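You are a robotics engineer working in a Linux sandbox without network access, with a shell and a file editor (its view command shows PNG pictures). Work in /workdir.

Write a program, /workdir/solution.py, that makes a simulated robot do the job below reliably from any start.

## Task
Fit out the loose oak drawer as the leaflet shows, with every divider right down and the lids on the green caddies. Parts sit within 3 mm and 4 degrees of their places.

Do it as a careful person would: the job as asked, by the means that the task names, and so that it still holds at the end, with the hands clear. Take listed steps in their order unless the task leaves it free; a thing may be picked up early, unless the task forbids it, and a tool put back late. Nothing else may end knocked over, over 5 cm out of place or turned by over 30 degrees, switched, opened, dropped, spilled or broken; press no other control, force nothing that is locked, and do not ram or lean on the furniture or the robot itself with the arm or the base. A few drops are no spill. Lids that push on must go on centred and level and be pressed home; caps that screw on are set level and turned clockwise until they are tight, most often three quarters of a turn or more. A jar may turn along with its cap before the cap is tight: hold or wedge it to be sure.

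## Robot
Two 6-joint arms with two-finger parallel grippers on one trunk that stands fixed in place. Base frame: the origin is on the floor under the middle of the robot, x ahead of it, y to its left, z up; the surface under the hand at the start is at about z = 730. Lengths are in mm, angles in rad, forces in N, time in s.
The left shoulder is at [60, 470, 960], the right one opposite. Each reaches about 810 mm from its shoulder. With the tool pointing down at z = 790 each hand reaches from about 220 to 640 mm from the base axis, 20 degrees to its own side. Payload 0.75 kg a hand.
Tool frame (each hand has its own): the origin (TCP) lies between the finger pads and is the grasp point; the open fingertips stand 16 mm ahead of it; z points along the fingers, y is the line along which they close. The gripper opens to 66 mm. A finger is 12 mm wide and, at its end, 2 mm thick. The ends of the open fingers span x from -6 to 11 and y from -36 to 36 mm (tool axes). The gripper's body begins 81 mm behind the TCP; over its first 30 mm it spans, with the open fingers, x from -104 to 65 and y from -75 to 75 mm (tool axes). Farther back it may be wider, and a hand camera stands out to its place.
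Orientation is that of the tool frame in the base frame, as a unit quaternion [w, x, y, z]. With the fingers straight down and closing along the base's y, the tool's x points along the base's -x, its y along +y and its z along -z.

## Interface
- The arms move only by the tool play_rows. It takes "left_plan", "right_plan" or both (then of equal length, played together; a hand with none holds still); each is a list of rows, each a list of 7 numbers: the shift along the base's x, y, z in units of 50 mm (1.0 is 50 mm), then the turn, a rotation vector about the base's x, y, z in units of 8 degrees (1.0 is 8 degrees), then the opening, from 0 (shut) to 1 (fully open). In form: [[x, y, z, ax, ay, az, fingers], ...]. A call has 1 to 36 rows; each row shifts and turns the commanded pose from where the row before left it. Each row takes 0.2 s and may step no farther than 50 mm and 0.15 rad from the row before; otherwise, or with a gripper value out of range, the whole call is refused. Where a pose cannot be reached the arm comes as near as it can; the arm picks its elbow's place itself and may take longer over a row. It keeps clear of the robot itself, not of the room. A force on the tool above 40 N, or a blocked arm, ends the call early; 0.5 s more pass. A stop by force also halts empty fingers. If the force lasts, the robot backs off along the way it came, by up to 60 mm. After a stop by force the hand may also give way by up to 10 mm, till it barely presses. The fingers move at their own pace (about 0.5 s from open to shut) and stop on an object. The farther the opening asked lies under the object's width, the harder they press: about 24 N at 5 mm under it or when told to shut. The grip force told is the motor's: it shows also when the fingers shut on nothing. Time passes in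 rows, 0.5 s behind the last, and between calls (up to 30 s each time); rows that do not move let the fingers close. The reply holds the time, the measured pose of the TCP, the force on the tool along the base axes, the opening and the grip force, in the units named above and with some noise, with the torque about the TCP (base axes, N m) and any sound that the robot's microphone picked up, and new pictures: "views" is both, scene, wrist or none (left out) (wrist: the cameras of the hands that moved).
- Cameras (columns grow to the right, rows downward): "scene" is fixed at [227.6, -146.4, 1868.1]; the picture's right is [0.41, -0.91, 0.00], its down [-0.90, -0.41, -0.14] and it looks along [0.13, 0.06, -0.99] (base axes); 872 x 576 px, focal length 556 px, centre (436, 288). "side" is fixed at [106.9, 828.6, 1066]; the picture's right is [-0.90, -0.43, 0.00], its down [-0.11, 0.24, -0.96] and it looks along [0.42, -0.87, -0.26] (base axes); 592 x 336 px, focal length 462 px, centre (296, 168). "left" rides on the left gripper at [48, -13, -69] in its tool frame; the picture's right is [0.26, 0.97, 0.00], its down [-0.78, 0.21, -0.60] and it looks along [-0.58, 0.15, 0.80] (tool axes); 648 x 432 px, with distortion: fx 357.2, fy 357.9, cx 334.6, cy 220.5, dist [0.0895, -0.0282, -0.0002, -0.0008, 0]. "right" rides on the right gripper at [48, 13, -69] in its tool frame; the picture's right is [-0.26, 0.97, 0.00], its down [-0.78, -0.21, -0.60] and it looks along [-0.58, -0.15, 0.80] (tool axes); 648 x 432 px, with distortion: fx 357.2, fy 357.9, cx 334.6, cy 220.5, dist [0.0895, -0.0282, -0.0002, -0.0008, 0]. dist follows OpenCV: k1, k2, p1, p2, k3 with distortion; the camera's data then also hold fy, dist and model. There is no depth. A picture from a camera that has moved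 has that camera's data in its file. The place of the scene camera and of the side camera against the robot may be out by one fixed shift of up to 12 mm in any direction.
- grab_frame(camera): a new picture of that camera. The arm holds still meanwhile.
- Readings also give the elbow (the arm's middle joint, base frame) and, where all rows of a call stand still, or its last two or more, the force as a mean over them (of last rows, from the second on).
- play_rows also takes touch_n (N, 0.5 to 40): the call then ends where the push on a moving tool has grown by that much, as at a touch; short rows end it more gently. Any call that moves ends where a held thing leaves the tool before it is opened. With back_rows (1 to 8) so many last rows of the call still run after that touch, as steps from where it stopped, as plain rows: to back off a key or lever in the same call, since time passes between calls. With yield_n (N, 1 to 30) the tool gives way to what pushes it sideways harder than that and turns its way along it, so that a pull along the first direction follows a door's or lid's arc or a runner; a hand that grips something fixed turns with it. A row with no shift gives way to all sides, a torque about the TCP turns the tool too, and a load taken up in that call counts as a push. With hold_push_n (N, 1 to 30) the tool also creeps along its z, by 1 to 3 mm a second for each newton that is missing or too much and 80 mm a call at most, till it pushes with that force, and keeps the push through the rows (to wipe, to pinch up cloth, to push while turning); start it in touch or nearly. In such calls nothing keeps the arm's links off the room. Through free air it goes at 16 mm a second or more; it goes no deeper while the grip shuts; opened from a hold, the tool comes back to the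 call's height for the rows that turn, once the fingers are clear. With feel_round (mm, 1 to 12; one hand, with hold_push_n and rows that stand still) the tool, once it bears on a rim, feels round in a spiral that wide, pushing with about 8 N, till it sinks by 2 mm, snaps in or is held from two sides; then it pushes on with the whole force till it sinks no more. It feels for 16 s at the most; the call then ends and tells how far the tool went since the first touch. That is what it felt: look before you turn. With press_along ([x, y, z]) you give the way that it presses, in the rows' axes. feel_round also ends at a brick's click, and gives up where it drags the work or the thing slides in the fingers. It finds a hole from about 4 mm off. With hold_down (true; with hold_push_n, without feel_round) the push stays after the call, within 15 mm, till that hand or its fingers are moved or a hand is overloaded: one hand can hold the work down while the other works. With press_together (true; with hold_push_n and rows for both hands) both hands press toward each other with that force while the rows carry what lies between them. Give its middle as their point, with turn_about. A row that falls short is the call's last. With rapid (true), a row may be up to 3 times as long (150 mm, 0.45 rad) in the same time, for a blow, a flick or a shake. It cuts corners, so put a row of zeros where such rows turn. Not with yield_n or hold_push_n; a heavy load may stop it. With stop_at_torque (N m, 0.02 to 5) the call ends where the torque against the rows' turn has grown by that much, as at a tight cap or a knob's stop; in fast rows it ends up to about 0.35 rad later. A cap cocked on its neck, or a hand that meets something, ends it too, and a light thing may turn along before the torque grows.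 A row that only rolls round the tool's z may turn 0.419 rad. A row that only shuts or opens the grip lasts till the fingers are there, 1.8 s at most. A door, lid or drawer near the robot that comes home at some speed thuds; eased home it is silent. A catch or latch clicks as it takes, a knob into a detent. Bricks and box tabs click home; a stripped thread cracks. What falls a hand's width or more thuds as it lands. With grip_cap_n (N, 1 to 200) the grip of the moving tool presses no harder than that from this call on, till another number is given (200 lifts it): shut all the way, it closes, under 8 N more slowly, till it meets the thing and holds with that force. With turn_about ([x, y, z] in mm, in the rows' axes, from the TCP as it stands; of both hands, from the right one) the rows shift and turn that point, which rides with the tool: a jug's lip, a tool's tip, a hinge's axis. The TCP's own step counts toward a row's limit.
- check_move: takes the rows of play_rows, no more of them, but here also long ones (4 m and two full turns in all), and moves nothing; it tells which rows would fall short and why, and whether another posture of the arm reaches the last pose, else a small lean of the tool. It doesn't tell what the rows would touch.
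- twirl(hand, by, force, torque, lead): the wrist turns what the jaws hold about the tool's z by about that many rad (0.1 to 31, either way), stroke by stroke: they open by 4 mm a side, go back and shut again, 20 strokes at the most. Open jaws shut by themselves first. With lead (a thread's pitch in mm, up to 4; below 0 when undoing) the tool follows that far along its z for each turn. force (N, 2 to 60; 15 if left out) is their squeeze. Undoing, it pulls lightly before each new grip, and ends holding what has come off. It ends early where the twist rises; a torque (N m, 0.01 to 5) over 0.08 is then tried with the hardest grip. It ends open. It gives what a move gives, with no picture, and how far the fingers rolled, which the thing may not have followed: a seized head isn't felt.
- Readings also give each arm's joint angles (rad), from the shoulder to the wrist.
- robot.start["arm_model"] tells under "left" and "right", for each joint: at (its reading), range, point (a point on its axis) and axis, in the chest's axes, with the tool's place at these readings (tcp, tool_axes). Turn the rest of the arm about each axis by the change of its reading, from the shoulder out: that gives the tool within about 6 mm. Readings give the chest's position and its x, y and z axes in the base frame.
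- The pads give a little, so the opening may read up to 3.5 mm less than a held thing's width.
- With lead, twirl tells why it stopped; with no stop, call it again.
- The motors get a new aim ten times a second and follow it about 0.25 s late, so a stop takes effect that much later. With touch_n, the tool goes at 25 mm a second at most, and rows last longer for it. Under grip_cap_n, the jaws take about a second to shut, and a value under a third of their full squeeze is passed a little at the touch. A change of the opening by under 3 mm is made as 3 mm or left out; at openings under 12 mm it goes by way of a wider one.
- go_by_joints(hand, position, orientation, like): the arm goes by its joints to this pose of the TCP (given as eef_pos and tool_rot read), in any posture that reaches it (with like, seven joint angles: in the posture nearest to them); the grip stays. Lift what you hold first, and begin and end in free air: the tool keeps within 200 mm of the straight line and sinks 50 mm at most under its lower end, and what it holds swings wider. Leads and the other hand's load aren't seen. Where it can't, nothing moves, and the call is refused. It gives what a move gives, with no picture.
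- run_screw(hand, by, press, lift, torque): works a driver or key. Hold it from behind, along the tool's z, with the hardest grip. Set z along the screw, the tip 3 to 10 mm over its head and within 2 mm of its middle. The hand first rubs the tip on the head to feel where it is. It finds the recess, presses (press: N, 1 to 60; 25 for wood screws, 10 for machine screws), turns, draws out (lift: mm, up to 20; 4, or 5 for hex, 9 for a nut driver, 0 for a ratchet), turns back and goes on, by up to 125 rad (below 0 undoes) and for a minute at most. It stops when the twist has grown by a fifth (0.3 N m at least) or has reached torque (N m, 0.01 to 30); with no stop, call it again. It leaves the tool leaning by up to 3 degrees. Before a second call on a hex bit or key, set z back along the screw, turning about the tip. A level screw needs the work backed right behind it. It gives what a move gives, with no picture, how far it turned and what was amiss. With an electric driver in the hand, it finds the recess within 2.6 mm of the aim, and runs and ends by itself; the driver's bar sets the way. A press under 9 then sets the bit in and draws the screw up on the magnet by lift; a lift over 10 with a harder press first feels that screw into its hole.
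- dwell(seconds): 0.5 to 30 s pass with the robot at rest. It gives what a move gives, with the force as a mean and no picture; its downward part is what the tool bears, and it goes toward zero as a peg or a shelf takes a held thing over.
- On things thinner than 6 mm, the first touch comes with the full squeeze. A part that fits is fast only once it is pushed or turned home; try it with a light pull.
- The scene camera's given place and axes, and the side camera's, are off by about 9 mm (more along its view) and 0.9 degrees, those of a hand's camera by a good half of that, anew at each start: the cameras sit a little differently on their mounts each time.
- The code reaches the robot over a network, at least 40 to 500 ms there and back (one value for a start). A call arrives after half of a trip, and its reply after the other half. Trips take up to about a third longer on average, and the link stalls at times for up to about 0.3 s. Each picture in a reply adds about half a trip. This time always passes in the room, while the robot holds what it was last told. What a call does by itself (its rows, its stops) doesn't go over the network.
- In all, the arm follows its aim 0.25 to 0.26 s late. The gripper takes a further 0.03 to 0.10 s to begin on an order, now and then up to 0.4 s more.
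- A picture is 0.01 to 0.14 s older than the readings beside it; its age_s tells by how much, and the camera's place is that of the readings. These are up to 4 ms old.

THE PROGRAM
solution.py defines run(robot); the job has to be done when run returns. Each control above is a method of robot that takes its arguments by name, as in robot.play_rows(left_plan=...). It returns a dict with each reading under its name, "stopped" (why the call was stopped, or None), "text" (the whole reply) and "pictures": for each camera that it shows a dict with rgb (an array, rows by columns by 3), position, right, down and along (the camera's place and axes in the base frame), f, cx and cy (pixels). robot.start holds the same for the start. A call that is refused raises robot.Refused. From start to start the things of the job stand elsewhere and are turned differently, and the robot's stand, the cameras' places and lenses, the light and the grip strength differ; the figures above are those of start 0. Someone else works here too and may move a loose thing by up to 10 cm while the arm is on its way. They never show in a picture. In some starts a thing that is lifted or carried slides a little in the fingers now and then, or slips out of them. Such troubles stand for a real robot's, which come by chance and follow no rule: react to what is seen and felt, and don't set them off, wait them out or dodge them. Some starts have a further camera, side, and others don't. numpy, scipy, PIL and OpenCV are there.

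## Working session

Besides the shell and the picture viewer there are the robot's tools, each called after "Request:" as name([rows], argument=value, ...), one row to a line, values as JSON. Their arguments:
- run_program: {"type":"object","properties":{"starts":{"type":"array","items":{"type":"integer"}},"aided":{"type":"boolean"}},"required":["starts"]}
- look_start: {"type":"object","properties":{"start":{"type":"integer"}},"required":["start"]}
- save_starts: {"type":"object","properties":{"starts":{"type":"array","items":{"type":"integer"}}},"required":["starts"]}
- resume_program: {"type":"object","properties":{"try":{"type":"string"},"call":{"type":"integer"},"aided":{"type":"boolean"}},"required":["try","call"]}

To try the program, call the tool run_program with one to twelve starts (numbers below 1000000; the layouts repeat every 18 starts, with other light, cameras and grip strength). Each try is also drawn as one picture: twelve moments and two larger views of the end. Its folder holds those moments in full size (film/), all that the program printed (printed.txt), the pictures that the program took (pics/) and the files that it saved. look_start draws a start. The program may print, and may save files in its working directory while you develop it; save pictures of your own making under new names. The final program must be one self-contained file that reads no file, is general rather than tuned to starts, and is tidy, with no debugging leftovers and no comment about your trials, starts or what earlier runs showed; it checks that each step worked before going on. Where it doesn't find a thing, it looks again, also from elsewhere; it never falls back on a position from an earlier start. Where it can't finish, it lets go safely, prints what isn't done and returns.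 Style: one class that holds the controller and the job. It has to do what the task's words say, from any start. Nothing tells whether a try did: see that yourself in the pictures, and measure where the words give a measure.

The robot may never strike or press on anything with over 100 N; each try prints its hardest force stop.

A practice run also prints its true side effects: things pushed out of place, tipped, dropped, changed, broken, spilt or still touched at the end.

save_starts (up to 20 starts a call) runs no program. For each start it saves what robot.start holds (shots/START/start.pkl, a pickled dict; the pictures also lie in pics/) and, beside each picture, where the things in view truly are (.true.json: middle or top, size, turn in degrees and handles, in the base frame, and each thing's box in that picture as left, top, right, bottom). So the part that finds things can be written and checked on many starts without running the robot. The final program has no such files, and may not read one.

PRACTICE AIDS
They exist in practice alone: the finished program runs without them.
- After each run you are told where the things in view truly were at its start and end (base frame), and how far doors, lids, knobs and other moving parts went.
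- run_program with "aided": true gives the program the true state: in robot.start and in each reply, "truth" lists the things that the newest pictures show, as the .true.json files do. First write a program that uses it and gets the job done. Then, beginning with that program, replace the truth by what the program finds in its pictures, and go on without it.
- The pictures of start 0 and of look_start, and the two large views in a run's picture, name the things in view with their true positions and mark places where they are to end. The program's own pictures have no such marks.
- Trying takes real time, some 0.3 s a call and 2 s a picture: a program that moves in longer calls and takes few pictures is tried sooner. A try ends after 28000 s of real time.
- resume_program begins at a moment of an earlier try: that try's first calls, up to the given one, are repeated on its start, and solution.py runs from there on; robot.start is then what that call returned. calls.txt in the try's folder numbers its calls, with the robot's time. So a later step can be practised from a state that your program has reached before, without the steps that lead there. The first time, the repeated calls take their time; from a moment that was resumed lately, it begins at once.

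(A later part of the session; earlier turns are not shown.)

```bash
cd /workdir && cat src/10_geometry.py src/20_shapes.py src/25_arm.py
```

```text
import heapq
import itertools
from collections import Counter
from functools import partial
from types import SimpleNamespace as Record

import cv2
import numpy as np
from scipy.linalg import block_diag
from scipy.spatial.transform import Rotation

# ---------------------------------------------------------------- poses (4 x 4 matrices, mm)

X, Y, Z = np.eye(3)


def pose(position=(0, 0, 0), axes=np.eye(3)):
    matrix = np.eye(4)
    matrix[:3, :3], matrix[:3, 3] = axes, position
    return matrix


def turn(axis, degrees):
    """The pose that turns about an axis through the origin."""
    return pose(axes=cv2.Rodrigues(np.asarray(axis, float) * np.radians(degrees))[0])


def inverse(matrix):
    return pose(-matrix[:3, 3] @ matrix[:3, :3], matrix[:3, :3].T)


def place(matrix, points):
    """Points of a frame in the frame's parent; the matrix may be a stack."""
    return points @ np.swapaxes(matrix[..., :3, :3], -1, -2) + (
        matrix[:3, 3] if matrix.ndim == 2 else matrix[..., None, :3, 3])


def moved(matrix, step):
    """The pose after a shift and a turn about its own origin, both in base axes."""
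    return pose(matrix[:3, 3] + step[:3], cv2.Rodrigues(np.array(step[3:], float))[0] @ matrix[:3, :3])


def all_moved(matrix, steps):
    poses = np.tile(matrix, (len(steps), 1, 1))
    poses[:, :3, 3] += steps[:, :3]
    poses[:, :3, :3] = Rotation.from_rotvec(steps[:, 3:]).as_matrix() @ matrix[:3, :3]
    return poses


def offset(matrix, origin):
    """The step that `moved` needs to get from origin to matrix."""
    spin = Rotation.from_matrix(matrix[:3, :3] @ origin[:3, :3].T).as_rotvec()
    return np.r_[matrix[:3, 3] - origin[:3, 3], spin]


def unit(vectors):
    return vectors / np.maximum(np.linalg.norm(vectors, axis=-1, keepdims=True), 1e-9)


def spread(mm, degrees):
    """The covariance of a pose with these standard deviations of its shifts and turns."""
    return np.diag(np.r_[np.broadcast_to(mm, 3), np.radians(np.broadcast_to(degrees, 3))] ** 2)


def resting(mm, degrees):
    """The covariance of a pose that can only slide and turn on a level surface."""
    return spread((mm, mm, 0.05), (0.02, 0.02, degrees))


def heading(matrix):
    return np.degrees(np.arctan2(matrix[1, 0], matrix[0, 0]))


def carried(covariance, frame, point):
    """A covariance given in a frame's own axes, as it shows at a point in base axes."""
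    transfer = np.kron(np.eye(2), frame[:3, :3])
    transfer[:3, 3:] = np.cross(frame[:3, :3].T, point - frame[:3, 3]).T
    return transfer @ covariance @ transfer.T


def block(xs, ys, zs):
    return np.array(list(itertools.product(xs, ys, zs)), float)

# ---------------------------------------------------------------- the things, as unions of boxes

OAK, PLY, WALNUT, PAINT, FELT, BRASS, UNKNOWN = range(7)
TOP_COLOUR = np.array([[216, 185, 144], [219, 198, 159], [122, 98, 85], [184, 214, 213],
                       [85, 101, 90], [208, 179, 104], [115, 110, 100]], float)
SIDE_COLOUR = np.array([[112, 87, 58], [85, 69, 42], [44, 31, 22], [66, 78, 72],
                        [110, 90, 62], [150, 112, 50], [115, 110, 100]], float)

BOARD_TOP = 739.0        # height of the kit board, the plane that all measuring refers to
BOARD_THICK = 9.0
FLOOR, RIM = 10.0, 55.0  # the drawer's floor and the top of its walls, over its underside
LANES = (-65.0, 0.0, 65.0)
SHORT_ROW, LONG_ROW, CELL_ROW = 30.0, -74.0, -106.5
GROOVE = 4.6             # half the width of grooves and notches
NOTCHES = {"lane divider": [(-SHORT_ROW, 8), (-LONG_ROW, 8)], "one-slot divider": [(-LONG_ROW, 8)],
           "long divider": [(x, -8) for x in LANES], "short divider": [(27.5, -8)]}    # the x and z of their middles


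def carve(boxes, cut):
    """What is left of boxes (rows of low and high corner) outside the cut."""
    left = []
    for box in boxes:
        if (np.minimum(box[1], cut[1]) <= np.maximum(box[0], cut[0])).any():
            left.append(box)
            continue
        box = box.copy()
        for axis in (2, 0, 1):
            for side, sticks_out in enumerate((box[0, axis] < cut[0, axis], box[1, axis] > cut[1, axis])):
                if sticks_out:
                    piece = box.copy()
                    piece[1 - side, axis] = box[side, axis] = cut[side, axis]
                    left.append(piece)
    return left


def creases(boxes):
    """The straight edges of a union of boxes, as pairs of end points."""
    ticks = [np.unique(boxes[:, :, axis]) for axis in range(3)]
    full = np.zeros([len(t) + 1 for t in ticks], int)
    for box in boxes:
        full[tuple(slice(*np.searchsorted(ticks[a], box[:, a]) + 1) for a in range(3))] = 1
    edges = []
    for a, b, c in ((0, 1, 2), (1, 2, 0), (2, 0, 1)):
        cells = full.transpose(a, b, c)
        code = cells[:, :-1, :-1] + 2 * cells[:, 1:, :-1] + 4 * cells[:, :-1, 1:] + 8 * cells[:, 1:, 1:]
        code[np.isin(code, (3, 5, 10, 12, 15))] = 0
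        for j, k in zip(*np.nonzero(code.any(0))):
            changes = np.flatnonzero(np.diff(code[:, j, k]))
            for first, last in zip(changes, changes[1:]):
                if code[first + 1, j, k]:
                    edge = np.empty((2, 3))
                    edge[:, a], edge[:, b], edge[:, c] = ticks[a][[first, last]], ticks[b][j], ticks[c][k]
                    edges.append(edge)
    return np.array(edges)


def corners(limits):
    return np.array(limits, float).reshape(3, 2).T


def skin(boxes, pitch):
    """Points on the surfaces of boxes."""
    points = []
    for box in boxes:
        grid = block(*[np.linspace(low, high, int(np.ceil((high - low) / pitch)) + 1) for low, high in box.T])
        points.append(grid[((grid == box[0]) | (grid == box[1])).any(1)])
    return np.concatenate(points)


def make_shape(kind, solids, cuts=(), rounded=(), turns=1):
    """Solids are (material, x0, x1, y0, y1, z0, z1); the rounded ones show no straight edges.
    The shape looks the same in so many `turns` about its upright axis."""
    boxes, materials = [], []
    for material, *limits in solids:
        pieces = [corners(limits)]
        for cut in cuts:
            pieces = carve(pieces, corners(cut))
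        boxes += pieces
        materials += [material] * len(pieces)
    edges = creases(np.array(boxes))
    boxes = np.array(boxes + [corners(limits) for _, *limits in rounded])
    materials = np.array(materials + [solid[0] for solid in rounded])
    return Record(kind=kind, boxes=boxes, materials=materials, edges=edges,
                  bounds=np.array([boxes[:, 0].min(0), boxes[:, 1].max(0)]),
                  solids=np.array([corners(limits) for _, *limits in (*solids, *rounded)]),
                  skin=skin([corners(solids[0][1:])], 3) if kind.endswith("divider") else None,
                  outline=skin([corners(limits) for _, *limits in (*solids, *rounded)], 18),
                  symmetries=[turn(Z, 360 * k / turns) for k in range(turns)])


def divider_shape(kind, material, length, turns=1):
    return make_shape(kind, [(material, -length / 2, length / 2, -4, 4, -16, 16)],
                      [(x - GROOVE, x + GROOVE, -4, 4, z - 8, z + 8) for x, z in NOTCHES[kind]], turns=turns)


def caddy_shape(kind, material):
    return make_shape(kind, [(material, -27, 27, -27, 27, -29, 29)], [(-22, 22, -22, 22, -29, 29)],
                      [(UNKNOWN, -22, 22, -22, 22, -29, -24)], turns=4)


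SHAPES = {shape.kind: shape for shape in (
    make_shape("drawer",
               [(PLY, -126, 126, -135, 135, 0, FLOOR), (OAK, -138, 138, -147, -135, 0, RIM),
                (OAK, -138, 138, 135, 147, 0, RIM), (OAK, -138, -126, -135, 135, 0, RIM),
                (OAK, 126, 138, -135, 135, 0, RIM), (PAINT, -147, 147, 147, 165, 0, 100)],
               [(x - GROOVE, x + GROOVE, -140, 140, FLOOR, RIM) for x in LANES]
               + [(-131, 131, y - GROOVE, y + GROOVE, FLOOR, RIM) for y in (SHORT_ROW, LONG_ROW)],
               [(BRASS, -14, 14, 165, 194, 44, 72)]),
    make_shape("board",
               [(FELT, -189, 189, -459, 459, -BOARD_THICK, 0), (PLY, -126, -104, 235, 440, 0, 14),
                (PLY, 89, 111, 235, 440, 0, 14), (PLY, 90, 130, -305, -205, 0, 14)],
               [(-130, 130, y - 5, y + 5, 4, 14) for y in (-285, -225, 255, 310, 365, 420)]),
    divider_shape("lane divider", OAK, 278),
    divider_shape("one-slot divider", OAK, 278),
    divider_shape("long divider", WALNUT, 260, turns=2),
    divider_shape("short divider", WALNUT, 75),
    caddy_shape("green caddy", PAINT),
    caddy_shape("walnut caddy", WALNUT),
    make_shape("lid", [(OAK, -27, 27, -27, 27, 0, 5), (OAK, -21, 21, -21, 21, -8, 0)], (),
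               [(BRASS, -7.5, 7.5, -7.5, 7.5, 5, 23)], turns=4))}
TABLE = make_shape("table", [(PLY, -212, 340, -594, 594, -40, -BOARD_THICK)])
BACKDROP = make_shape("leaflet and tool block",
                      [(UNKNOWN, 215, 260, -160, 410, -9, 100), (UNKNOWN, 245, 360, -160, 410, 100, 270),
                       (UNKNOWN, 219, 289, -360, -170, -9, 55), (UNKNOWN, 232, 276, -255, -200, 55, 220),
                       (UNKNOWN, 236, 272, -335, -295, 55, 200)])

# The places of the leaflet, step by step: the kind of part and its pose in the drawer.
ALONG_LANE = turn(Z, -90)
STEPS = [[("one-slot divider", pose([0, 0, FLOOR + 16]) @ ALONG_LANE)]
         + [("lane divider", pose([x, 0, FLOOR + 16]) @ ALONG_LANE) for x in (LANES[2], LANES[0])],
         [("long divider", pose([0, LONG_ROW, FLOOR + 16]))],
         [("short divider", pose([x, SHORT_ROW, FLOOR + 16]) @ turn(Z, 180 * (x > 0))) for x in (92.5, -92.5)],
         [("green caddy", pose([x, CELL_ROW, FLOOR + 29])) for x in (97.5, -97.5)]
         + [("walnut caddy", pose([x, CELL_ROW, FLOOR + 29])) for x in (32.5, -32.5)],
         [("lid", pose([x, CELL_ROW, FLOOR + 58])) for x in (97.5, -97.5)]]
KIT = Counter(kind for step in STEPS for kind, _ in step)
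OAK_DIVIDERS = ("one-slot divider", "lane divider")


def make_thing(shape, where):
    return Record(shape=shape, kind=shape.kind, pose=where, seat=None, sure=False)


def on_board(matrix):
    """The pose, set level on the board."""
    return pose([*matrix[:2, 3], BOARD_TOP]) @ turn(Z, heading(matrix))


def corner_shifts(shape, where, origin):
    """How far the corners of a shape lie, in one pose, from where they lie in another."""
    points = block(*shape.solids[0].T)
    return place(where, points) - place(origin, points)


def sits_in(part, kind, seat):
    """Whether the part is of this kind and right down in this seat."""
    return part.kind == kind and part.seat is not None and any(
        (np.abs(corner_shifts(part.shape, part.seat, seat @ twist)) < [5, 5, 2.5]).all() for twist in part.shape.symmetries)


def cast(things, eye, directions):
    """For rays from one point: the distance to the first surface, its material and how far it faces up."""
    count = len(directions)
    if count > 20000:
        halves = [cast(things, eye, half) for half in np.array_split(directions, 2)]
        return tuple(map(np.concatenate, zip(*halves)))
    reach, material, up = np.full(count, np.inf), np.full(count, UNKNOWN), np.ones(count)
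    for thing in things:
        start = place(inverse(thing.pose), eye)
        slopes = 1 / (directions @ thing.pose[:3, :3] + 1e-12)
        planes = (thing.shape.bounds - start)[:, None] * slopes
        near = np.flatnonzero((planes.min(0).max(1) < np.minimum(planes.max(0).min(1), reach))
                              & (planes.max(0).min(1) > 0))
        planes = (thing.shape.boxes - start).transpose(1, 0, 2)[:, None] * slopes[near, None]
        entries = np.minimum(*planes)
        enter, leave = entries.max(2), np.maximum(*planes).min(2)
        enter[(enter >= leave) | (enter < 0)] = np.inf
        box = enter.argmin(1)
        hit = np.flatnonzero(enter.min(1) < reach[near])
        rays, box = near[hit], box[hit]
        face = entries[hit, box].argmax(1)
        reach[rays], material[rays] = enter[hit, box], thing.shape.materials[box]
        up[rays] = -np.sign(slopes[rays, face]) * thing.pose[2, face]
    return reach, material, up


def shade(material, up):
    """The usual colour of a surface."""
    lit = np.clip((up - 0.2) / 0.6, 0, 1)[..., None]
    return lit * TOP_COLOUR[material] + (1 - lit) * SIDE_COLOUR[material]



# ---------------------------------------------------------------- the arm

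SIDE = {"left": -1, "right": 1}
OTHER = {"left": "right", "right": "left"}
DOWN = turn(Y, 180)      # fingers straight down, closing along the base's y
FULL_OPENING, TIP = 66.0, 16.0
UPPER_ARM, FOREARM, HAND = np.array([60.0, 0, 300]), 300.0, 199.7
LONGEST = 588.0          # the greatest distance from shoulder to wrist that is used; the arm is straight at 606
STIFFNESS = np.array([145, 300, 300, 50, 90, 6]) * 1e3   # of the joints, N mm a rad
JOINT_RANGE = np.array([[-2.9, -1.7, 0.1, -2.85, 0.25, -2.85], [2.9, 1.16, 2.9, 2.85, 2.1, 2.85]])


def shoulder(hand):
    return np.array([60.0, -470.0 * SIDE[hand], 960.0])


def links(hand, joints):
    """The frames of the six joints, then that of the tool."""
    angles = np.degrees(joints) * [SIDE[hand], 1, 1, SIDE[hand], 1, SIDE[hand]]
    frames = [pose(shoulder(hand))]
    for shift, axis, angle in zip((0 * Z, 0 * Z, UPPER_ARM, FOREARM * Z, 0 * Z, 0 * Z), (Z, Y, Y, Z, Y, Z), angles):
        frames.append(frames[-1] @ pose(shift) @ turn(axis, angle))
    return frames[1:] + [frames[-1] @ pose(HAND * Z)]


def joints_for(hand, tool):
    """Joint angles for a tool pose, with the elbow up."""
    upper, lean = np.linalg.norm(UPPER_ARM), np.arctan2(UPPER_ARM[0], UPPER_ARM[2])
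    span = tool[:3, 3] - HAND * tool[:3, 2] - shoulder(hand)
    bend = np.arccos(np.clip((span @ span - upper ** 2 - FOREARM ** 2) / (2 * upper * FOREARM), -1, 1))
    swing = np.arctan2(span[1], span[0])
    lift = np.arctan2(np.hypot(*span[:2]), span[2]) - np.arctan2(FOREARM * np.sin(bend), upper + FOREARM * np.cos(bend))
    rest = (turn(Z, np.degrees(swing)) @ turn(Y, np.degrees(lift + bend)))[:3, :3].T @ tool[:3, :3]
    roll, pitch, twist = np.arctan2(rest[1, 2], rest[0, 2]), np.arccos(rest[2, 2]), np.arctan2(rest[2, 1], -rest[2, 0])
    return np.array([swing * SIDE[hand], lift - lean, bend + lean, roll * SIDE[hand], pitch, twist * SIDE[hand]])


def make_arm(hand, reading, mount):
    """All that is known of one arm.

    `errors` are what the readings get wrong: six joint angles, the shoulder's place and the camera's mount.
    A joint trails its `aim` by `sag`, and by `play` more in the direction that it last moved."""
    joints = joints_for(hand, reading)
    error_sizes = np.r_[0.025, 0.025, 0.03, 0.05, 0.05, 0.04, 20, 20, 8, 7, 7, 7, np.radians([1, 1, 1])]
    return Record(hand=hand, mount=mount, joints=joints, goal=joints, aim=joints, opening=FULL_OPENING,
                  errors=np.zeros(15), error_doubt=np.diag(error_sizes ** 2), looks=0,
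                  sag=np.zeros(6), play=np.array([3.5, 22, 7, 4, 4, 4.5]) / 1e3,
                  lag_doubt=np.array([np.diag([0.015, size]) ** 2 for size in (0.002, 0.008, 0.004, 0.003, 0.003, 0.002)]),
                  held=None, grasp=None, grip=None, lens=None)


def tool_at(arm, joints, errors=None):
    """Where the tool truly is at these readings."""
    errors = arm.errors if errors is None else errors
    return pose(errors[6:9]) @ links(arm.hand, joints + errors[:6])[-1]


def camera_at(arm, tool, errors=None):
    return tool @ moved(arm.mount, (arm.errors if errors is None else errors)[9:])


def sensitivity(arm):
    """How the hand's camera moves with each of the arm's errors."""
    cameras = [camera_at(arm, tool_at(arm, arm.joints, errors), errors)
               for errors in arm.errors + 1e-5 * np.eye(16, 15)]
    return np.array([offset(camera, cameras[-1]) for camera in cameras[:-1]]).T / 1e-5


def give(arm, force):
    """How far the joints have to be led on for the tool to push with this force, and no other."""
    spots = np.array([tool_at(arm, joints)[:3, 3] for joints in arm.joints + 1e-5 * np.eye(7, 6)])
    return (spots[:-1] - spots[-1]) @ force / 1e-5 / STIFFNESS


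def readings_for(arm, tool):
    """The joint readings that put the tool there, or as near to there as the arm can safely stretch."""
    *level, up = span(arm, tool)
    excess = np.hypot(*level) - np.sqrt(max((LONGEST + 4) ** 2 - up ** 2, 0))
    shift = arm.errors[6:9] + unit(np.r_[level, 0]) * max(excess, 0)
    return joints_for(arm.hand, pose(-shift) @ tool) - arm.errors[:6]


def span(arm, tool):
    """From the shoulder to the wrist."""
    return tool[:3, 3] - HAND * tool[:3, 2] - shoulder(arm.hand) - arm.errors[6:9]


def strain(arm, tool):
    """How awkward a tool pose is for the arm; infinite where it is out of reach."""
    length = np.linalg.norm(span(arm, tool))
    if not 230 < length < LONGEST or tool[2, 2] > 0.15:
        return np.inf
    joints = readings_for(arm, tool)
    margin = np.minimum(joints - JOINT_RANGE[0], JOINT_RANGE[1] - joints)[3:].min()
    if (np.clip(joints, *JOINT_RANGE) != joints).any():
        return np.inf
    return (max(length - 530, 0) / 45) ** 2 + (max(0.3 - margin, 0) / 0.25) ** 2


def raised(tool, height):
    """The tool pose, lifted if it is under a height."""
    return pose(Z * max(height - tool[2, 3], 0)) @ tool


# ---------------------------------------------------------------- the room that a hand needs

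# Cross-sections of a finger, from the tip back: z, then from and to in x, and in y outward from its pad.
FINGER = np.array([[TIP, -3, 7, 0, 2], [-20, -19, 21, 3, 17], [-44, -25, 27, 5, 25], [-70, -19, 19, 7, 25]])
PALM = np.array([corners(limits) for limits in ((-32, 34, -76, 76, -106, -70), (30, 68, -26, 26, -88, -64),
                                                (-106, -25, -24, 24, -134, -88), (-36, 36, -36, 36, -225, -100))])
PALM_POINTS = skin(PALM, 16)
FOREARM_BOX = corners((-45, 45, -45, 45, -45, FOREARM + 45))
TRUNK = np.array([corners(limits) for limits in ((-300, 216, -700, 700, 0, 838), (-60, 190, 345, 595, 0, 1010),
                                                 (-60, 190, -595, -345, 0, 1010))])


def finger_sections(depths):
    return np.array([np.interp(-np.asarray(depths, float), -FINGER[:, 0], column) for column in FINGER.T]).T


FINGER_POINTS = np.concatenate([block(np.linspace(x0, x1, 3 + int((x1 - x0) / 14)), (y0, y1), [z]) for z, x0, x1, y0, y1
                                in finger_sections([16, 12, 8, 3, -2, -8, -14, -20, -28, -36, -44, -53, -62])])


def hand_points(opening):
    """Points on the hand's surface, in tool axes."""
    finger = FINGER_POINTS + Y * opening / 2
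    return np.r_[finger, finger * [1, -1, 1], PALM_POINTS]


def hand_obstacle(tool, opening):
    """The hand as a thing for the other one to keep clear of."""
    sections = finger_sections([16, 10, 4, -4, -12, -20, -32, -44, -70])
    boxes = [corners((min(a[1], b[1]), max(a[2], b[2]), -b[4] - opening / 2, b[4] + opening / 2, b[0], a[0]))
             for a, b in zip(sections, sections[1:])]
    return obstacle(np.r_[boxes, PALM], tool)


def obstacle(boxes, where):
    return Record(pose=where, seat=None, shape=Record(solids=boxes, boxes=boxes, materials=np.full(len(boxes), UNKNOWN),
                                           bounds=np.array([boxes[:, 0].min(0), boxes[:, 1].max(0)])))



def forearm_frame(arm, tool):
    return pose(arm.errors[6:9]) @ links(arm.hand, readings_for(arm, tool) + arm.errors[:6])[2]


def arm_hulls(arm, tool, opening):
    """Point sets in the base frame whose convex hulls cover the arm."""
    finger = np.concatenate([block((x0, x1), (y0, 1.3 * y1), [z]) for z, x0, x1, y0, y1 in FINGER]) + Y * opening / 2
    hulls = [place(tool, hull) for hull in (finger, finger * [1, -1, 1], *(block(*box.T) for box in PALM))]
    forearm = place(forearm_frame(arm, tool), block(*FOREARM_BOX.T))
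    return hulls + [forearm, np.r_[forearm[::2], shoulder(arm.hand) + block(*[(-55, 55)] * 3)]]


def clearance(points, things, enough=30.0):
    """The least distance from the points to the things, up to `enough`."""
    for thing in things:
        local = place(inverse(thing.pose), points)
        local = local[((local > thing.shape.bounds[0] - enough) & (local < thing.shape.bounds[1] + enough)).all(1)]
        if len(local):
            gaps = np.maximum(thing.shape.solids[:, None, 0] - local, local - thing.shape.solids[:, None, 1])
            enough = min(enough, np.sqrt((np.maximum(gaps, 0) ** 2).sum(2).min()))
            if enough == 0:
                break
    return enough
```

```bash
cd /workdir && cat src/30_vision.py
```

```text
# ---------------------------------------------------------------- pictures

FINEST = 2.2             # pixels a mm; no edge is sharper than that
WIDE = (7, 6, 4, 3, 2, 1.5, 1.5)    # pixels; how far off edges are sought, round by round


def make_view(picture):
    """A picture with its camera; `free` marks the pixels that the robot itself does not cover."""
    left, _, right = np.linalg.svd(np.array([picture["right"], picture["down"], picture["along"]]).T)
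    rgb = np.asarray(picture["rgb"])
    return Record(pose=pose(picture["position"], left @ right), rgb=rgb,
                  image=cv2.GaussianBlur(rgb.astype(np.float32), (0, 0), 0.6),
                  focal=np.array([picture["f"], picture.get("fy", picture["f"])]),
                  centre=np.array([picture["cx"], picture["cy"]]) - 0.5,
                  dist=np.array(picture.get("dist", np.zeros(5)), float),
                  free=np.ones(rgb.shape[:2], bool), gain=np.ones(3), gradients={})


def project(view, points, camera=None):
    """Pixels of points; what lies behind the camera or far beside it lands outside the picture."""
    camera = view.pose if camera is None else camera
    local = (points - camera[..., None, :3, 3]) @ camera[..., :3, :3]
    flat = np.clip(local[..., :2] / np.maximum(local[..., 2:], 1e-3), -30, 30)
    square = np.minimum((flat * flat).sum(-1, keepdims=True), 2.0)
    return flat * (1 + view.dist[0] * square + view.dist[1] * square ** 2) * view.focal + view.centre


def sight_lines(view, pixels):
    """Unit directions of pixels, in base axes."""
    bent = flat = (pixels - view.centre) / view.focal
    for _ in range(4):
        square = (flat * flat).sum(-1, keepdims=True)
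        flat = bent / (1 + view.dist[0] * square + view.dist[1] * square ** 2)
    return unit(np.concatenate([flat, np.ones_like(flat[..., :1])], -1)) @ view.pose[:3, :3].T


def lookup(table, pixels, outside=0):
    """Entries of a table of the picture's size at the nearest pixels."""
    column, row = np.moveaxis(np.rint(pixels).astype(int), -1, 0)
    inside = (column >= 0) & (column < table.shape[1]) & (row >= 0) & (row < table.shape[0])
    values = table[row * inside, column * inside]
    values[~inside] = outside
    return values


def edge_samples(view, thing, world, spacing):
    """Points on the thing's edges that the view shows: places, directions, and the colour step to expect.

    Close to the camera, where edges look round, `zoom` pixels count as one. Edges that fall together in the
    picture each have a `share` of it."""
    eye, edges = view.pose[:3, 3], place(thing.pose, thing.shape.edges)
    spans = edges[:, 1] - edges[:, 0]
    length = np.linalg.norm(np.cross(spans, unit(edges.mean(1) - eye)), axis=1)
    pixels = length * np.minimum(view.focal[0] / np.linalg.norm(edges.mean(1) - eye, axis=1), FINEST)
    counts = np.minimum(np.where(pixels > 3, np.ceil(pixels / spacing), 0), 80).astype(int)
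    which = np.repeat(np.arange(len(edges)), counts)
    part = (np.arange(len(which)) - np.repeat(np.cumsum(counts) - counts, counts) + 0.5) / counts[which]
    points = edges[which, 0] + spans[which] * part[:, None]
    keep = np.flatnonzero(lookup(view.free, project(view, points)))
    distance = np.linalg.norm(points[keep] - eye, axis=1)
    shown = cast(world, eye, unit(points[keep] - eye))[0] > distance - 0.2
    points, along, scale = points[keep[shown]], unit(spans[which[keep[shown]]]), view.focal[0] / distance[shown]
    zoom = np.maximum(scale / FINEST, 1)
    across = unit(np.cross(along, points - eye)) * (1.3 * zoom / scale)[:, None]
    depth, material, up = (values.reshape(2, -1) for values in
                           cast(world, eye, unit(np.r_[points - across, points + across] - eye)))
    in_shadow = (up > 0.7) & (up[::-1] < 0.3) & (material != material[::-1]) & (depth < distance[shown] + 6).all(0)
    colours = shade(material, up) * view.gain * np.where(in_shadow, 0.55, 1)[..., None]
    step = (colours[1] - colours[0]) * ((material != UNKNOWN).all(0) * (1 - 0.3 * in_shadow.any(0)))[:, None]
    samples = Record(points=place(inverse(thing.pose), points), along=along @ thing.pose[:3, :3],
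                     across=across @ thing.pose[:3, :3], step=step, zoom=zoom, which=which[keep[shown]])
    pixels, normal = edge_normals(view, thing, samples)
    aside, ahead = (np.abs(axis @ pixels.T - (axis * pixels).sum(1, keepdims=True)) / zoom[:, None]
                    for axis in (normal, normal[:, ::-1] * [-1, 1]))
    twins = (aside < 2) & (ahead < spacing / 2) & (np.abs(normal @ normal.T) > 0.95)
    samples.share = 1 / (1 + (twins & (samples.which != samples.which[:, None])).any(1))
    return samples


def edge_levers(view, points, normal):
    """By how many pixels edge points move along their normals in the picture, for a mm along each base axis."""
    depth = (points - view.pose[:3, 3]) @ view.pose[:3, 2]
    lever = normal @ view.pose[:3, :2].T
    lever -= ((points - view.pose[:3, 3]) * lever).sum(1, keepdims=True) / depth[:, None] * view.pose[:3, 2]
    return lever * (view.focal[0] / depth)[:, None]


def edge_normals(view, thing, samples):
    """The pixels of edge samples, and the directions across the edges in the picture."""
    pixels, ahead, beside = (project(view, place(thing.pose, samples.points + shift))
                             for shift in (0, samples.along, samples.across))
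    normal = unit(ahead - pixels)[:, ::-1] * [-1, 1]
    return pixels, normal * np.sign(((beside - pixels) * normal).sum(1))[:, None]


def information(view, thing, world):
    """How firmly the view would fix the thing's pose: the inverse of a covariance."""
    samples = edge_samples(view, thing, world, 9)
    points = place(thing.pose, samples.points)
    lever = edge_levers(view, points, edge_normals(view, thing, samples)[1]) / samples.zoom[:, None]
    rows = np.c_[lever, np.cross(points - thing.pose[:3, 3], lever)]
    crowd = (np.abs(samples.along @ samples.along.T) > 0.9).sum(1)
    return (rows.T * np.clip(np.linalg.norm(samples.step, axis=1) / 60, 0.3, 1) / (1 + crowd / 8)) @ rows


def match_edges(view, thing, samples, reach):
    """Looks across each edge sample for the edge in the picture, up to `reach` pixels off."""
    points = place(thing.pose, samples.points)
    pixels, normal = edge_normals(view, thing, samples)
    stride = normal * samples.zoom[:, None]
    tangent = stride[:, ::-1] * [-1, 1]
    stops = np.arange(-np.ceil(reach) - 1, np.ceil(reach) + 1.1, 0.5)
    line = pixels[:, None] + stops[:, None] * stride[:, None]
    profile = sum(cv2.remap(view.image, (line + shift * tangent[:, None]).astype(np.float32), None,
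                            cv2.INTER_CUBIC, borderMode=cv2.BORDER_REPLICATE) for shift in (-1.5, 0, 1.5)) / 3
    slope = profile[:, 2:] - profile[:, :-2]
    contrast = np.linalg.norm(samples.step, axis=1)
    signed = contrast > 25
    response = np.where(signed[:, None], (slope * unit(samples.step)[:, None]).sum(2),
                        0.6 * np.linalg.norm(slope, axis=2))
    middle, stops = response[:, 1:-1], stops[2:-2]
    peak = (middle >= response[:, :-2]) & (middle > response[:, 2:]) & (middle > 2.5)
    peak &= lookup(view.free, line[:, 2:-2])
    score = peak * np.sqrt(np.abs(middle)) * np.exp(-(stops / (reach + 0.5)) ** 2)
    best, rows = score.argmax(1), np.arange(len(points))
    before, top, after = (response[rows, best + k] for k in range(3))
    error = stops[best] + 0.25 * (before - after) / np.minimum(before - 2 * top + after, -1e-6)
    weight = (score.max(1) > 0) * np.minimum(top / 14, 1) * np.where(signed, 1, 0.6 if reach < 3.5 else 0.2)
    return Record(points=points, error=np.where(weight > 0, error, 9), weight=weight, contrast=contrast,
                  lever=edge_levers(view, points, normal) / samples.zoom[:, None])


def gradients(view, blur):
    """The picture's colour gradients at about this blur, scaled so that an edge gives its step."""
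    blur = 2 ** (np.clip(np.round(2 * np.log2(blur)), -1, 7) / 2)
    if blur not in view.gradients:
        smooth = cv2.GaussianBlur(view.image, (0, 0), blur) * np.float32(0.313 * np.hypot(blur, 1))
        view.gradients[blur] = np.stack([cv2.Sobel(smooth, -1, 1, 0), cv2.Sobel(smooth, -1, 0, 1)], 2).astype(np.int16)
    return view.gradients[blur]


def edge_support(view, thing, samples, poses, tolerance):
    """How many of the thing's edge samples the picture bears out, within some mm, for each of these nearby poses."""
    normal = edge_normals(view, thing, samples)[1]
    tangent = normal[:, ::-1] * [-1, 1]
    scale = view.focal[0] / np.median(np.linalg.norm(place(thing.pose, samples.points) - view.pose[:3, 3], axis=1))
    spots = project(view, place(poses, samples.points))
    slope = lookup(gradients(view, tolerance * scale), spots)
    across, along = (slope[:, :, 0] * axis[:, :1] + slope[:, :, 1] * axis[:, 1:]
                     for axis in (normal.astype(np.float32), tangent.astype(np.float32)))
    signed = np.linalg.norm(samples.step, axis=1) > 25
    strength = np.where(signed, np.einsum("knc,nc->kn", across, unit(samples.step).astype(np.float32)),
                        0.5 * np.linalg.norm(across, axis=2))
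    strength = np.maximum(strength - np.linalg.norm(along, axis=2), 0)
    weight = samples.share * np.where(signed, 1, 0.5)
    return np.where(lookup(view.free, spots), strength / (strength + 18) - 0.25, 0) @ weight


def search(views, thing, world, doubt, knock):
    """Moves a thing to the pose that the edges in the pictures bear out best: within its doubt, or as far
    beyond that as a knock may have taken it."""
    random, origin, found = np.random.default_rng(0), thing.pose, []
    root, firmness = np.linalg.cholesky(3 * doubt + knock), np.linalg.inv([doubt, doubt + knock])
    stages = [(1.3, 2.5, 2000), (0.5, 1.7, 900), (0.25, 1.1, 500), (0.1, 0.7, 300)]
    for first in (0, 2):
        kept, thing.pose = np.zeros((1, 6)), origin
        for width, tolerance, count in stages[first:]:
            noise = random.normal(size=(count, 6)) * random.choice([0.5, 1, 1.5], (count, 1))
            steps = np.r_[kept, np.resize(kept, (count, 6)) + width * noise @ root.T]
            near, far = (steps @ firmness * steps).sum(2)
            poses, score = all_moved(origin, steps), -1.5 * np.log1p(near / 9) - 0.25 * far
            for view in views:
                samples = edge_samples(view, thing, world, 9)
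                if len(samples.points):
                    score += edge_support(view, thing, samples, poses, tolerance)
            order = np.argsort(-score)
            kept, thing.pose = steps[order[:int(40 * width) + 3]], poses[order[0]]
        found.append((score.max(), thing.pose))
    thing.pose = max(found, key=lambda result: result[0])[1]


def fit(views, things, world, doubts, reaches, knocks=(), spacing=6):
    """Moves cameras and things until the things' edges lie on the edges in the pictures.

    `doubts` pairs each camera or thing that may move with the covariance of its present pose; for the first of
    them, `knocks` tell how much farther they may have been knocked. Each gets the covariance of the result;
    each view and thing gets the number of edge samples that were `seen` and the share that `agree`."""
    slot = {id(item): slice(6 * k, 6 * k + 6) for k, (item, _) in enumerate(doubts)}
    origins = [item.pose for item, _ in doubts]
    firmness = block_diag(np.zeros((0, 0)), *[np.linalg.inv(doubt) for _, doubt in doubts])
    for (thing, doubt), knock in zip(doubts, knocks):
        search(views, thing, world, doubt, knock)
    for round_, reach in enumerate(reaches):
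        if round_ % 2 == 0:
            pairs = [(view, thing, edge_samples(view, thing, world, spacing)) for view in views for thing in things]
            pairs = [pair for pair in pairs if len(pair[2].points)]
        rows, errors, weights = [np.zeros((0, len(firmness)))], [[]], [[]]
        for item in views + things:
            item.seen, item.agree = 0.0, 0.0
        for view, thing, samples in pairs:
            match = match_edges(view, thing, samples, reach)
            levers = np.zeros((len(match.error), len(firmness)))
            for item, sign in ((thing, 1), (view, -1)):
                if id(item) in slot:
                    arm = match.points - item.pose[:3, 3]
                    levers[:, slot[id(item)]] = sign * np.c_[match.lever, np.cross(arm, match.lever)]
            rows.append(levers)
            errors.append(match.error)
            weights.append(match.weight * samples.share)
            clear = match.contrast > 30 * view.gain.mean()
            for item in (view, thing):
                item.seen += clear.sum()
                item.agree += (clear * (np.abs(match.error) < 1.2) * np.minimum(2 * match.weight, 1)).sum()
        rows, errors, weights = np.concatenate(rows), np.concatenate(errors), np.concatenate(weights)
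        drift = np.concatenate([offset(item.pose, origin) for (item, _), origin in zip(doubts, origins)] + [[]])
        step = np.zeros(len(firmness))
        for width in (0.6, 0.4, 0.3, 0.25):
            prior = firmness.copy()
            for own, (_, doubt), knock in zip(slot.values(), doubts, knocks):
                surprise = (drift + step)[own] @ firmness[own, own] @ (drift + step)[own]
                prior[own, own] = np.linalg.inv(doubt + knock * np.clip((surprise - 6) / 90, 0, 1))
            trust = weights / (1 + ((errors - rows @ step) / max(width * reach, 1.1)) ** 2) ** 2 / max(2, reach - 4)
            normal = (rows.T * trust) @ rows + prior
            step = np.linalg.solve(normal, rows.T @ (trust * errors) - prior @ drift)
        for item, _ in doubts:
            item.pose = moved(item.pose, step[slot[id(item)]])
    covariance = np.linalg.inv(normal)
    for item, _ in doubts:
        item.covariance = covariance[slot[id(item)], slot[id(item)]]
    for item in views + things:
        item.agree /= max(item.seen, 1)


def cover(view, hulls, margin):
    """Takes convex bodies out of the view's free pixels."""
    mask = np.zeros(view.free.shape, np.uint8)
    for hull in hulls:
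        depth = (hull - view.pose[:3, 3]) @ view.pose[:3, 2] - 6
        front, back = depth > 0, depth <= 0
        share = (depth[front, None] / (depth[front, None] - depth[back]))[..., None]
        cuts = hull[front, None] * (1 - share) + hull[back] * share
        if front.any():
            pixels = project(view, np.r_[hull[front], cuts.reshape(-1, 3)])
            cv2.fillConvexPoly(mask, cv2.convexHull(pixels.astype(np.int32)), 1)
    view.free &= cv2.dilate(mask, np.ones((2 * margin + 1,) * 2, np.uint8)) == 0


def render(view, world, pixels):
    """The colours that the known things would give these pixels, where these are and their material."""
    directions = sight_lines(view, pixels)
    reach, material, up = cast(world, view.pose[:3, 3], directions)
    return shade(material, up), view.pose[:3, 3] + directions * np.minimum(reach, 5e3)[:, None], material


def pixel_grid(view, pitch):
    pixels = np.stack(np.meshgrid(*[np.arange(pitch // 2, n, pitch) for n in view.free.shape[::-1]]), -1)
    return pixels.reshape(-1, 2).astype(float)


def tone(colours):
    """Two hues and a brightness, each scaled by how much it varies over one surface."""
    red, green, blue = np.moveaxis(np.log(colours + np.float32(12)), -1, 0)
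    return np.stack([(red - green) / 0.08, (green - blue) / 0.09, (red + green) / 0.55], -1)


def balance(view, world):
    """Finds the camera's gain in each colour from the known surfaces in the view."""
    pixels = pixel_grid(view, 10)
    pixels = pixels[lookup(view.free, pixels)]
    colours, _, material = render(view, world, pixels)
    seen = lookup(view.image, pixels)
    usable = (material != UNKNOWN) & (seen.max(1) < 250)
    if usable.sum() > 30:
        ratio = np.log((seen[usable] + 4) / (colours[usable] + 4))
        view.gain = np.exp(np.median(ratio[:, 1]) + np.median(ratio - ratio[:, 1:2], axis=0))


def aim(view, world):
    """Moves a badly known camera until the known surfaces have the colours that the picture shows there."""
    random, root, origin = np.random.default_rng(0), np.linalg.cholesky(view.doubt), view.pose
    picture, pixels = tone(cv2.GaussianBlur(view.image, (0, 0), 1.5)), pixel_grid(view, 15)
    kept = np.zeros((1, 6))
    for width, count in ((1.2, 3000), (0.6, 1200), (0.35, 900), (0.2, 700), (0.1, 500), (0.05, 300)):
        colours, points, material = render(view, world, pixels)
        draws = np.r_[kept, np.resize(kept, (count, 6)) + width * random.normal(size=(count, 6))]
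        cameras, costs = all_moved(origin, draws @ root.T), []
        for some in np.array_split(cameras, 6):
            spots = project(view, points[material != UNKNOWN], some)
            shown = lookup(view.free, spots)[..., None]
            gap = lookup(picture, spots) - tone(colours[material != UNKNOWN]).astype(np.float32)
            gap -= (gap * shown).sum(1, keepdims=True) / np.maximum(shown.sum(1, keepdims=True), 1)
            cost = (np.minimum((gap * gap).sum(2, keepdims=True), 9) * shown).sum((1, 2))
            costs.append((cost + 400) / (shown.sum((1, 2)) + 60))
        order = np.argsort(np.concatenate(costs) + 0.004 * (draws ** 2).sum(1))
        kept, view.pose = draws[order[:int(25 * width) + 3]], cameras[order[0]]


def register(views, landmarks, doubts, knocks, world):
    """Fits hand cameras and the things in doubt to the pictures. Where that leaves a picture badly explained,
    its camera may be farther off than its doubt allows; a second try first places it by the landmarks alone."""
    unsure = max(np.degrees(np.sqrt(view.doubt[3:, 3:].trace())) for view in views)
    for view in views:
        if unsure > 1.5:
            aim(view, world)
        balance(view, world)
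    things = [thing for thing, _ in doubts]
    items, tries = views + things, []
    origins = [item.pose for item in items]
    while True:
        fit(views, landmarks[:1] + things, world, [*doubts, *((view, view.doubt) for view in views)],
            (16, 12, 9, 7) * bool(unsure > 0.6) + WIDE[1:], knocks * bool(unsure < 0.6))
        tries.append((sum(view.agree * view.seen for view in views) / (1 + sum(view.seen for view in views))
                      - 0.03 * len(tries), [dict(vars(item)) for item in items]))
        lost = [view for view in views if view.agree < 0.7 and view.seen > 80]
        if not lost or len(tries) == 2 or unsure > 0.6:
            break
        for item, origin in zip(items, origins):
            item.pose = origin
        for view in lost:
            fit([view], landmarks, world, [(view, view.doubt + spread(3, 0.7))], (14, 11, 9) + WIDE)
    for item, state in zip(items, max(tries, key=lambda result: result[0])[1]):
        vars(item).update(state)
    return unsure < 0.6
```

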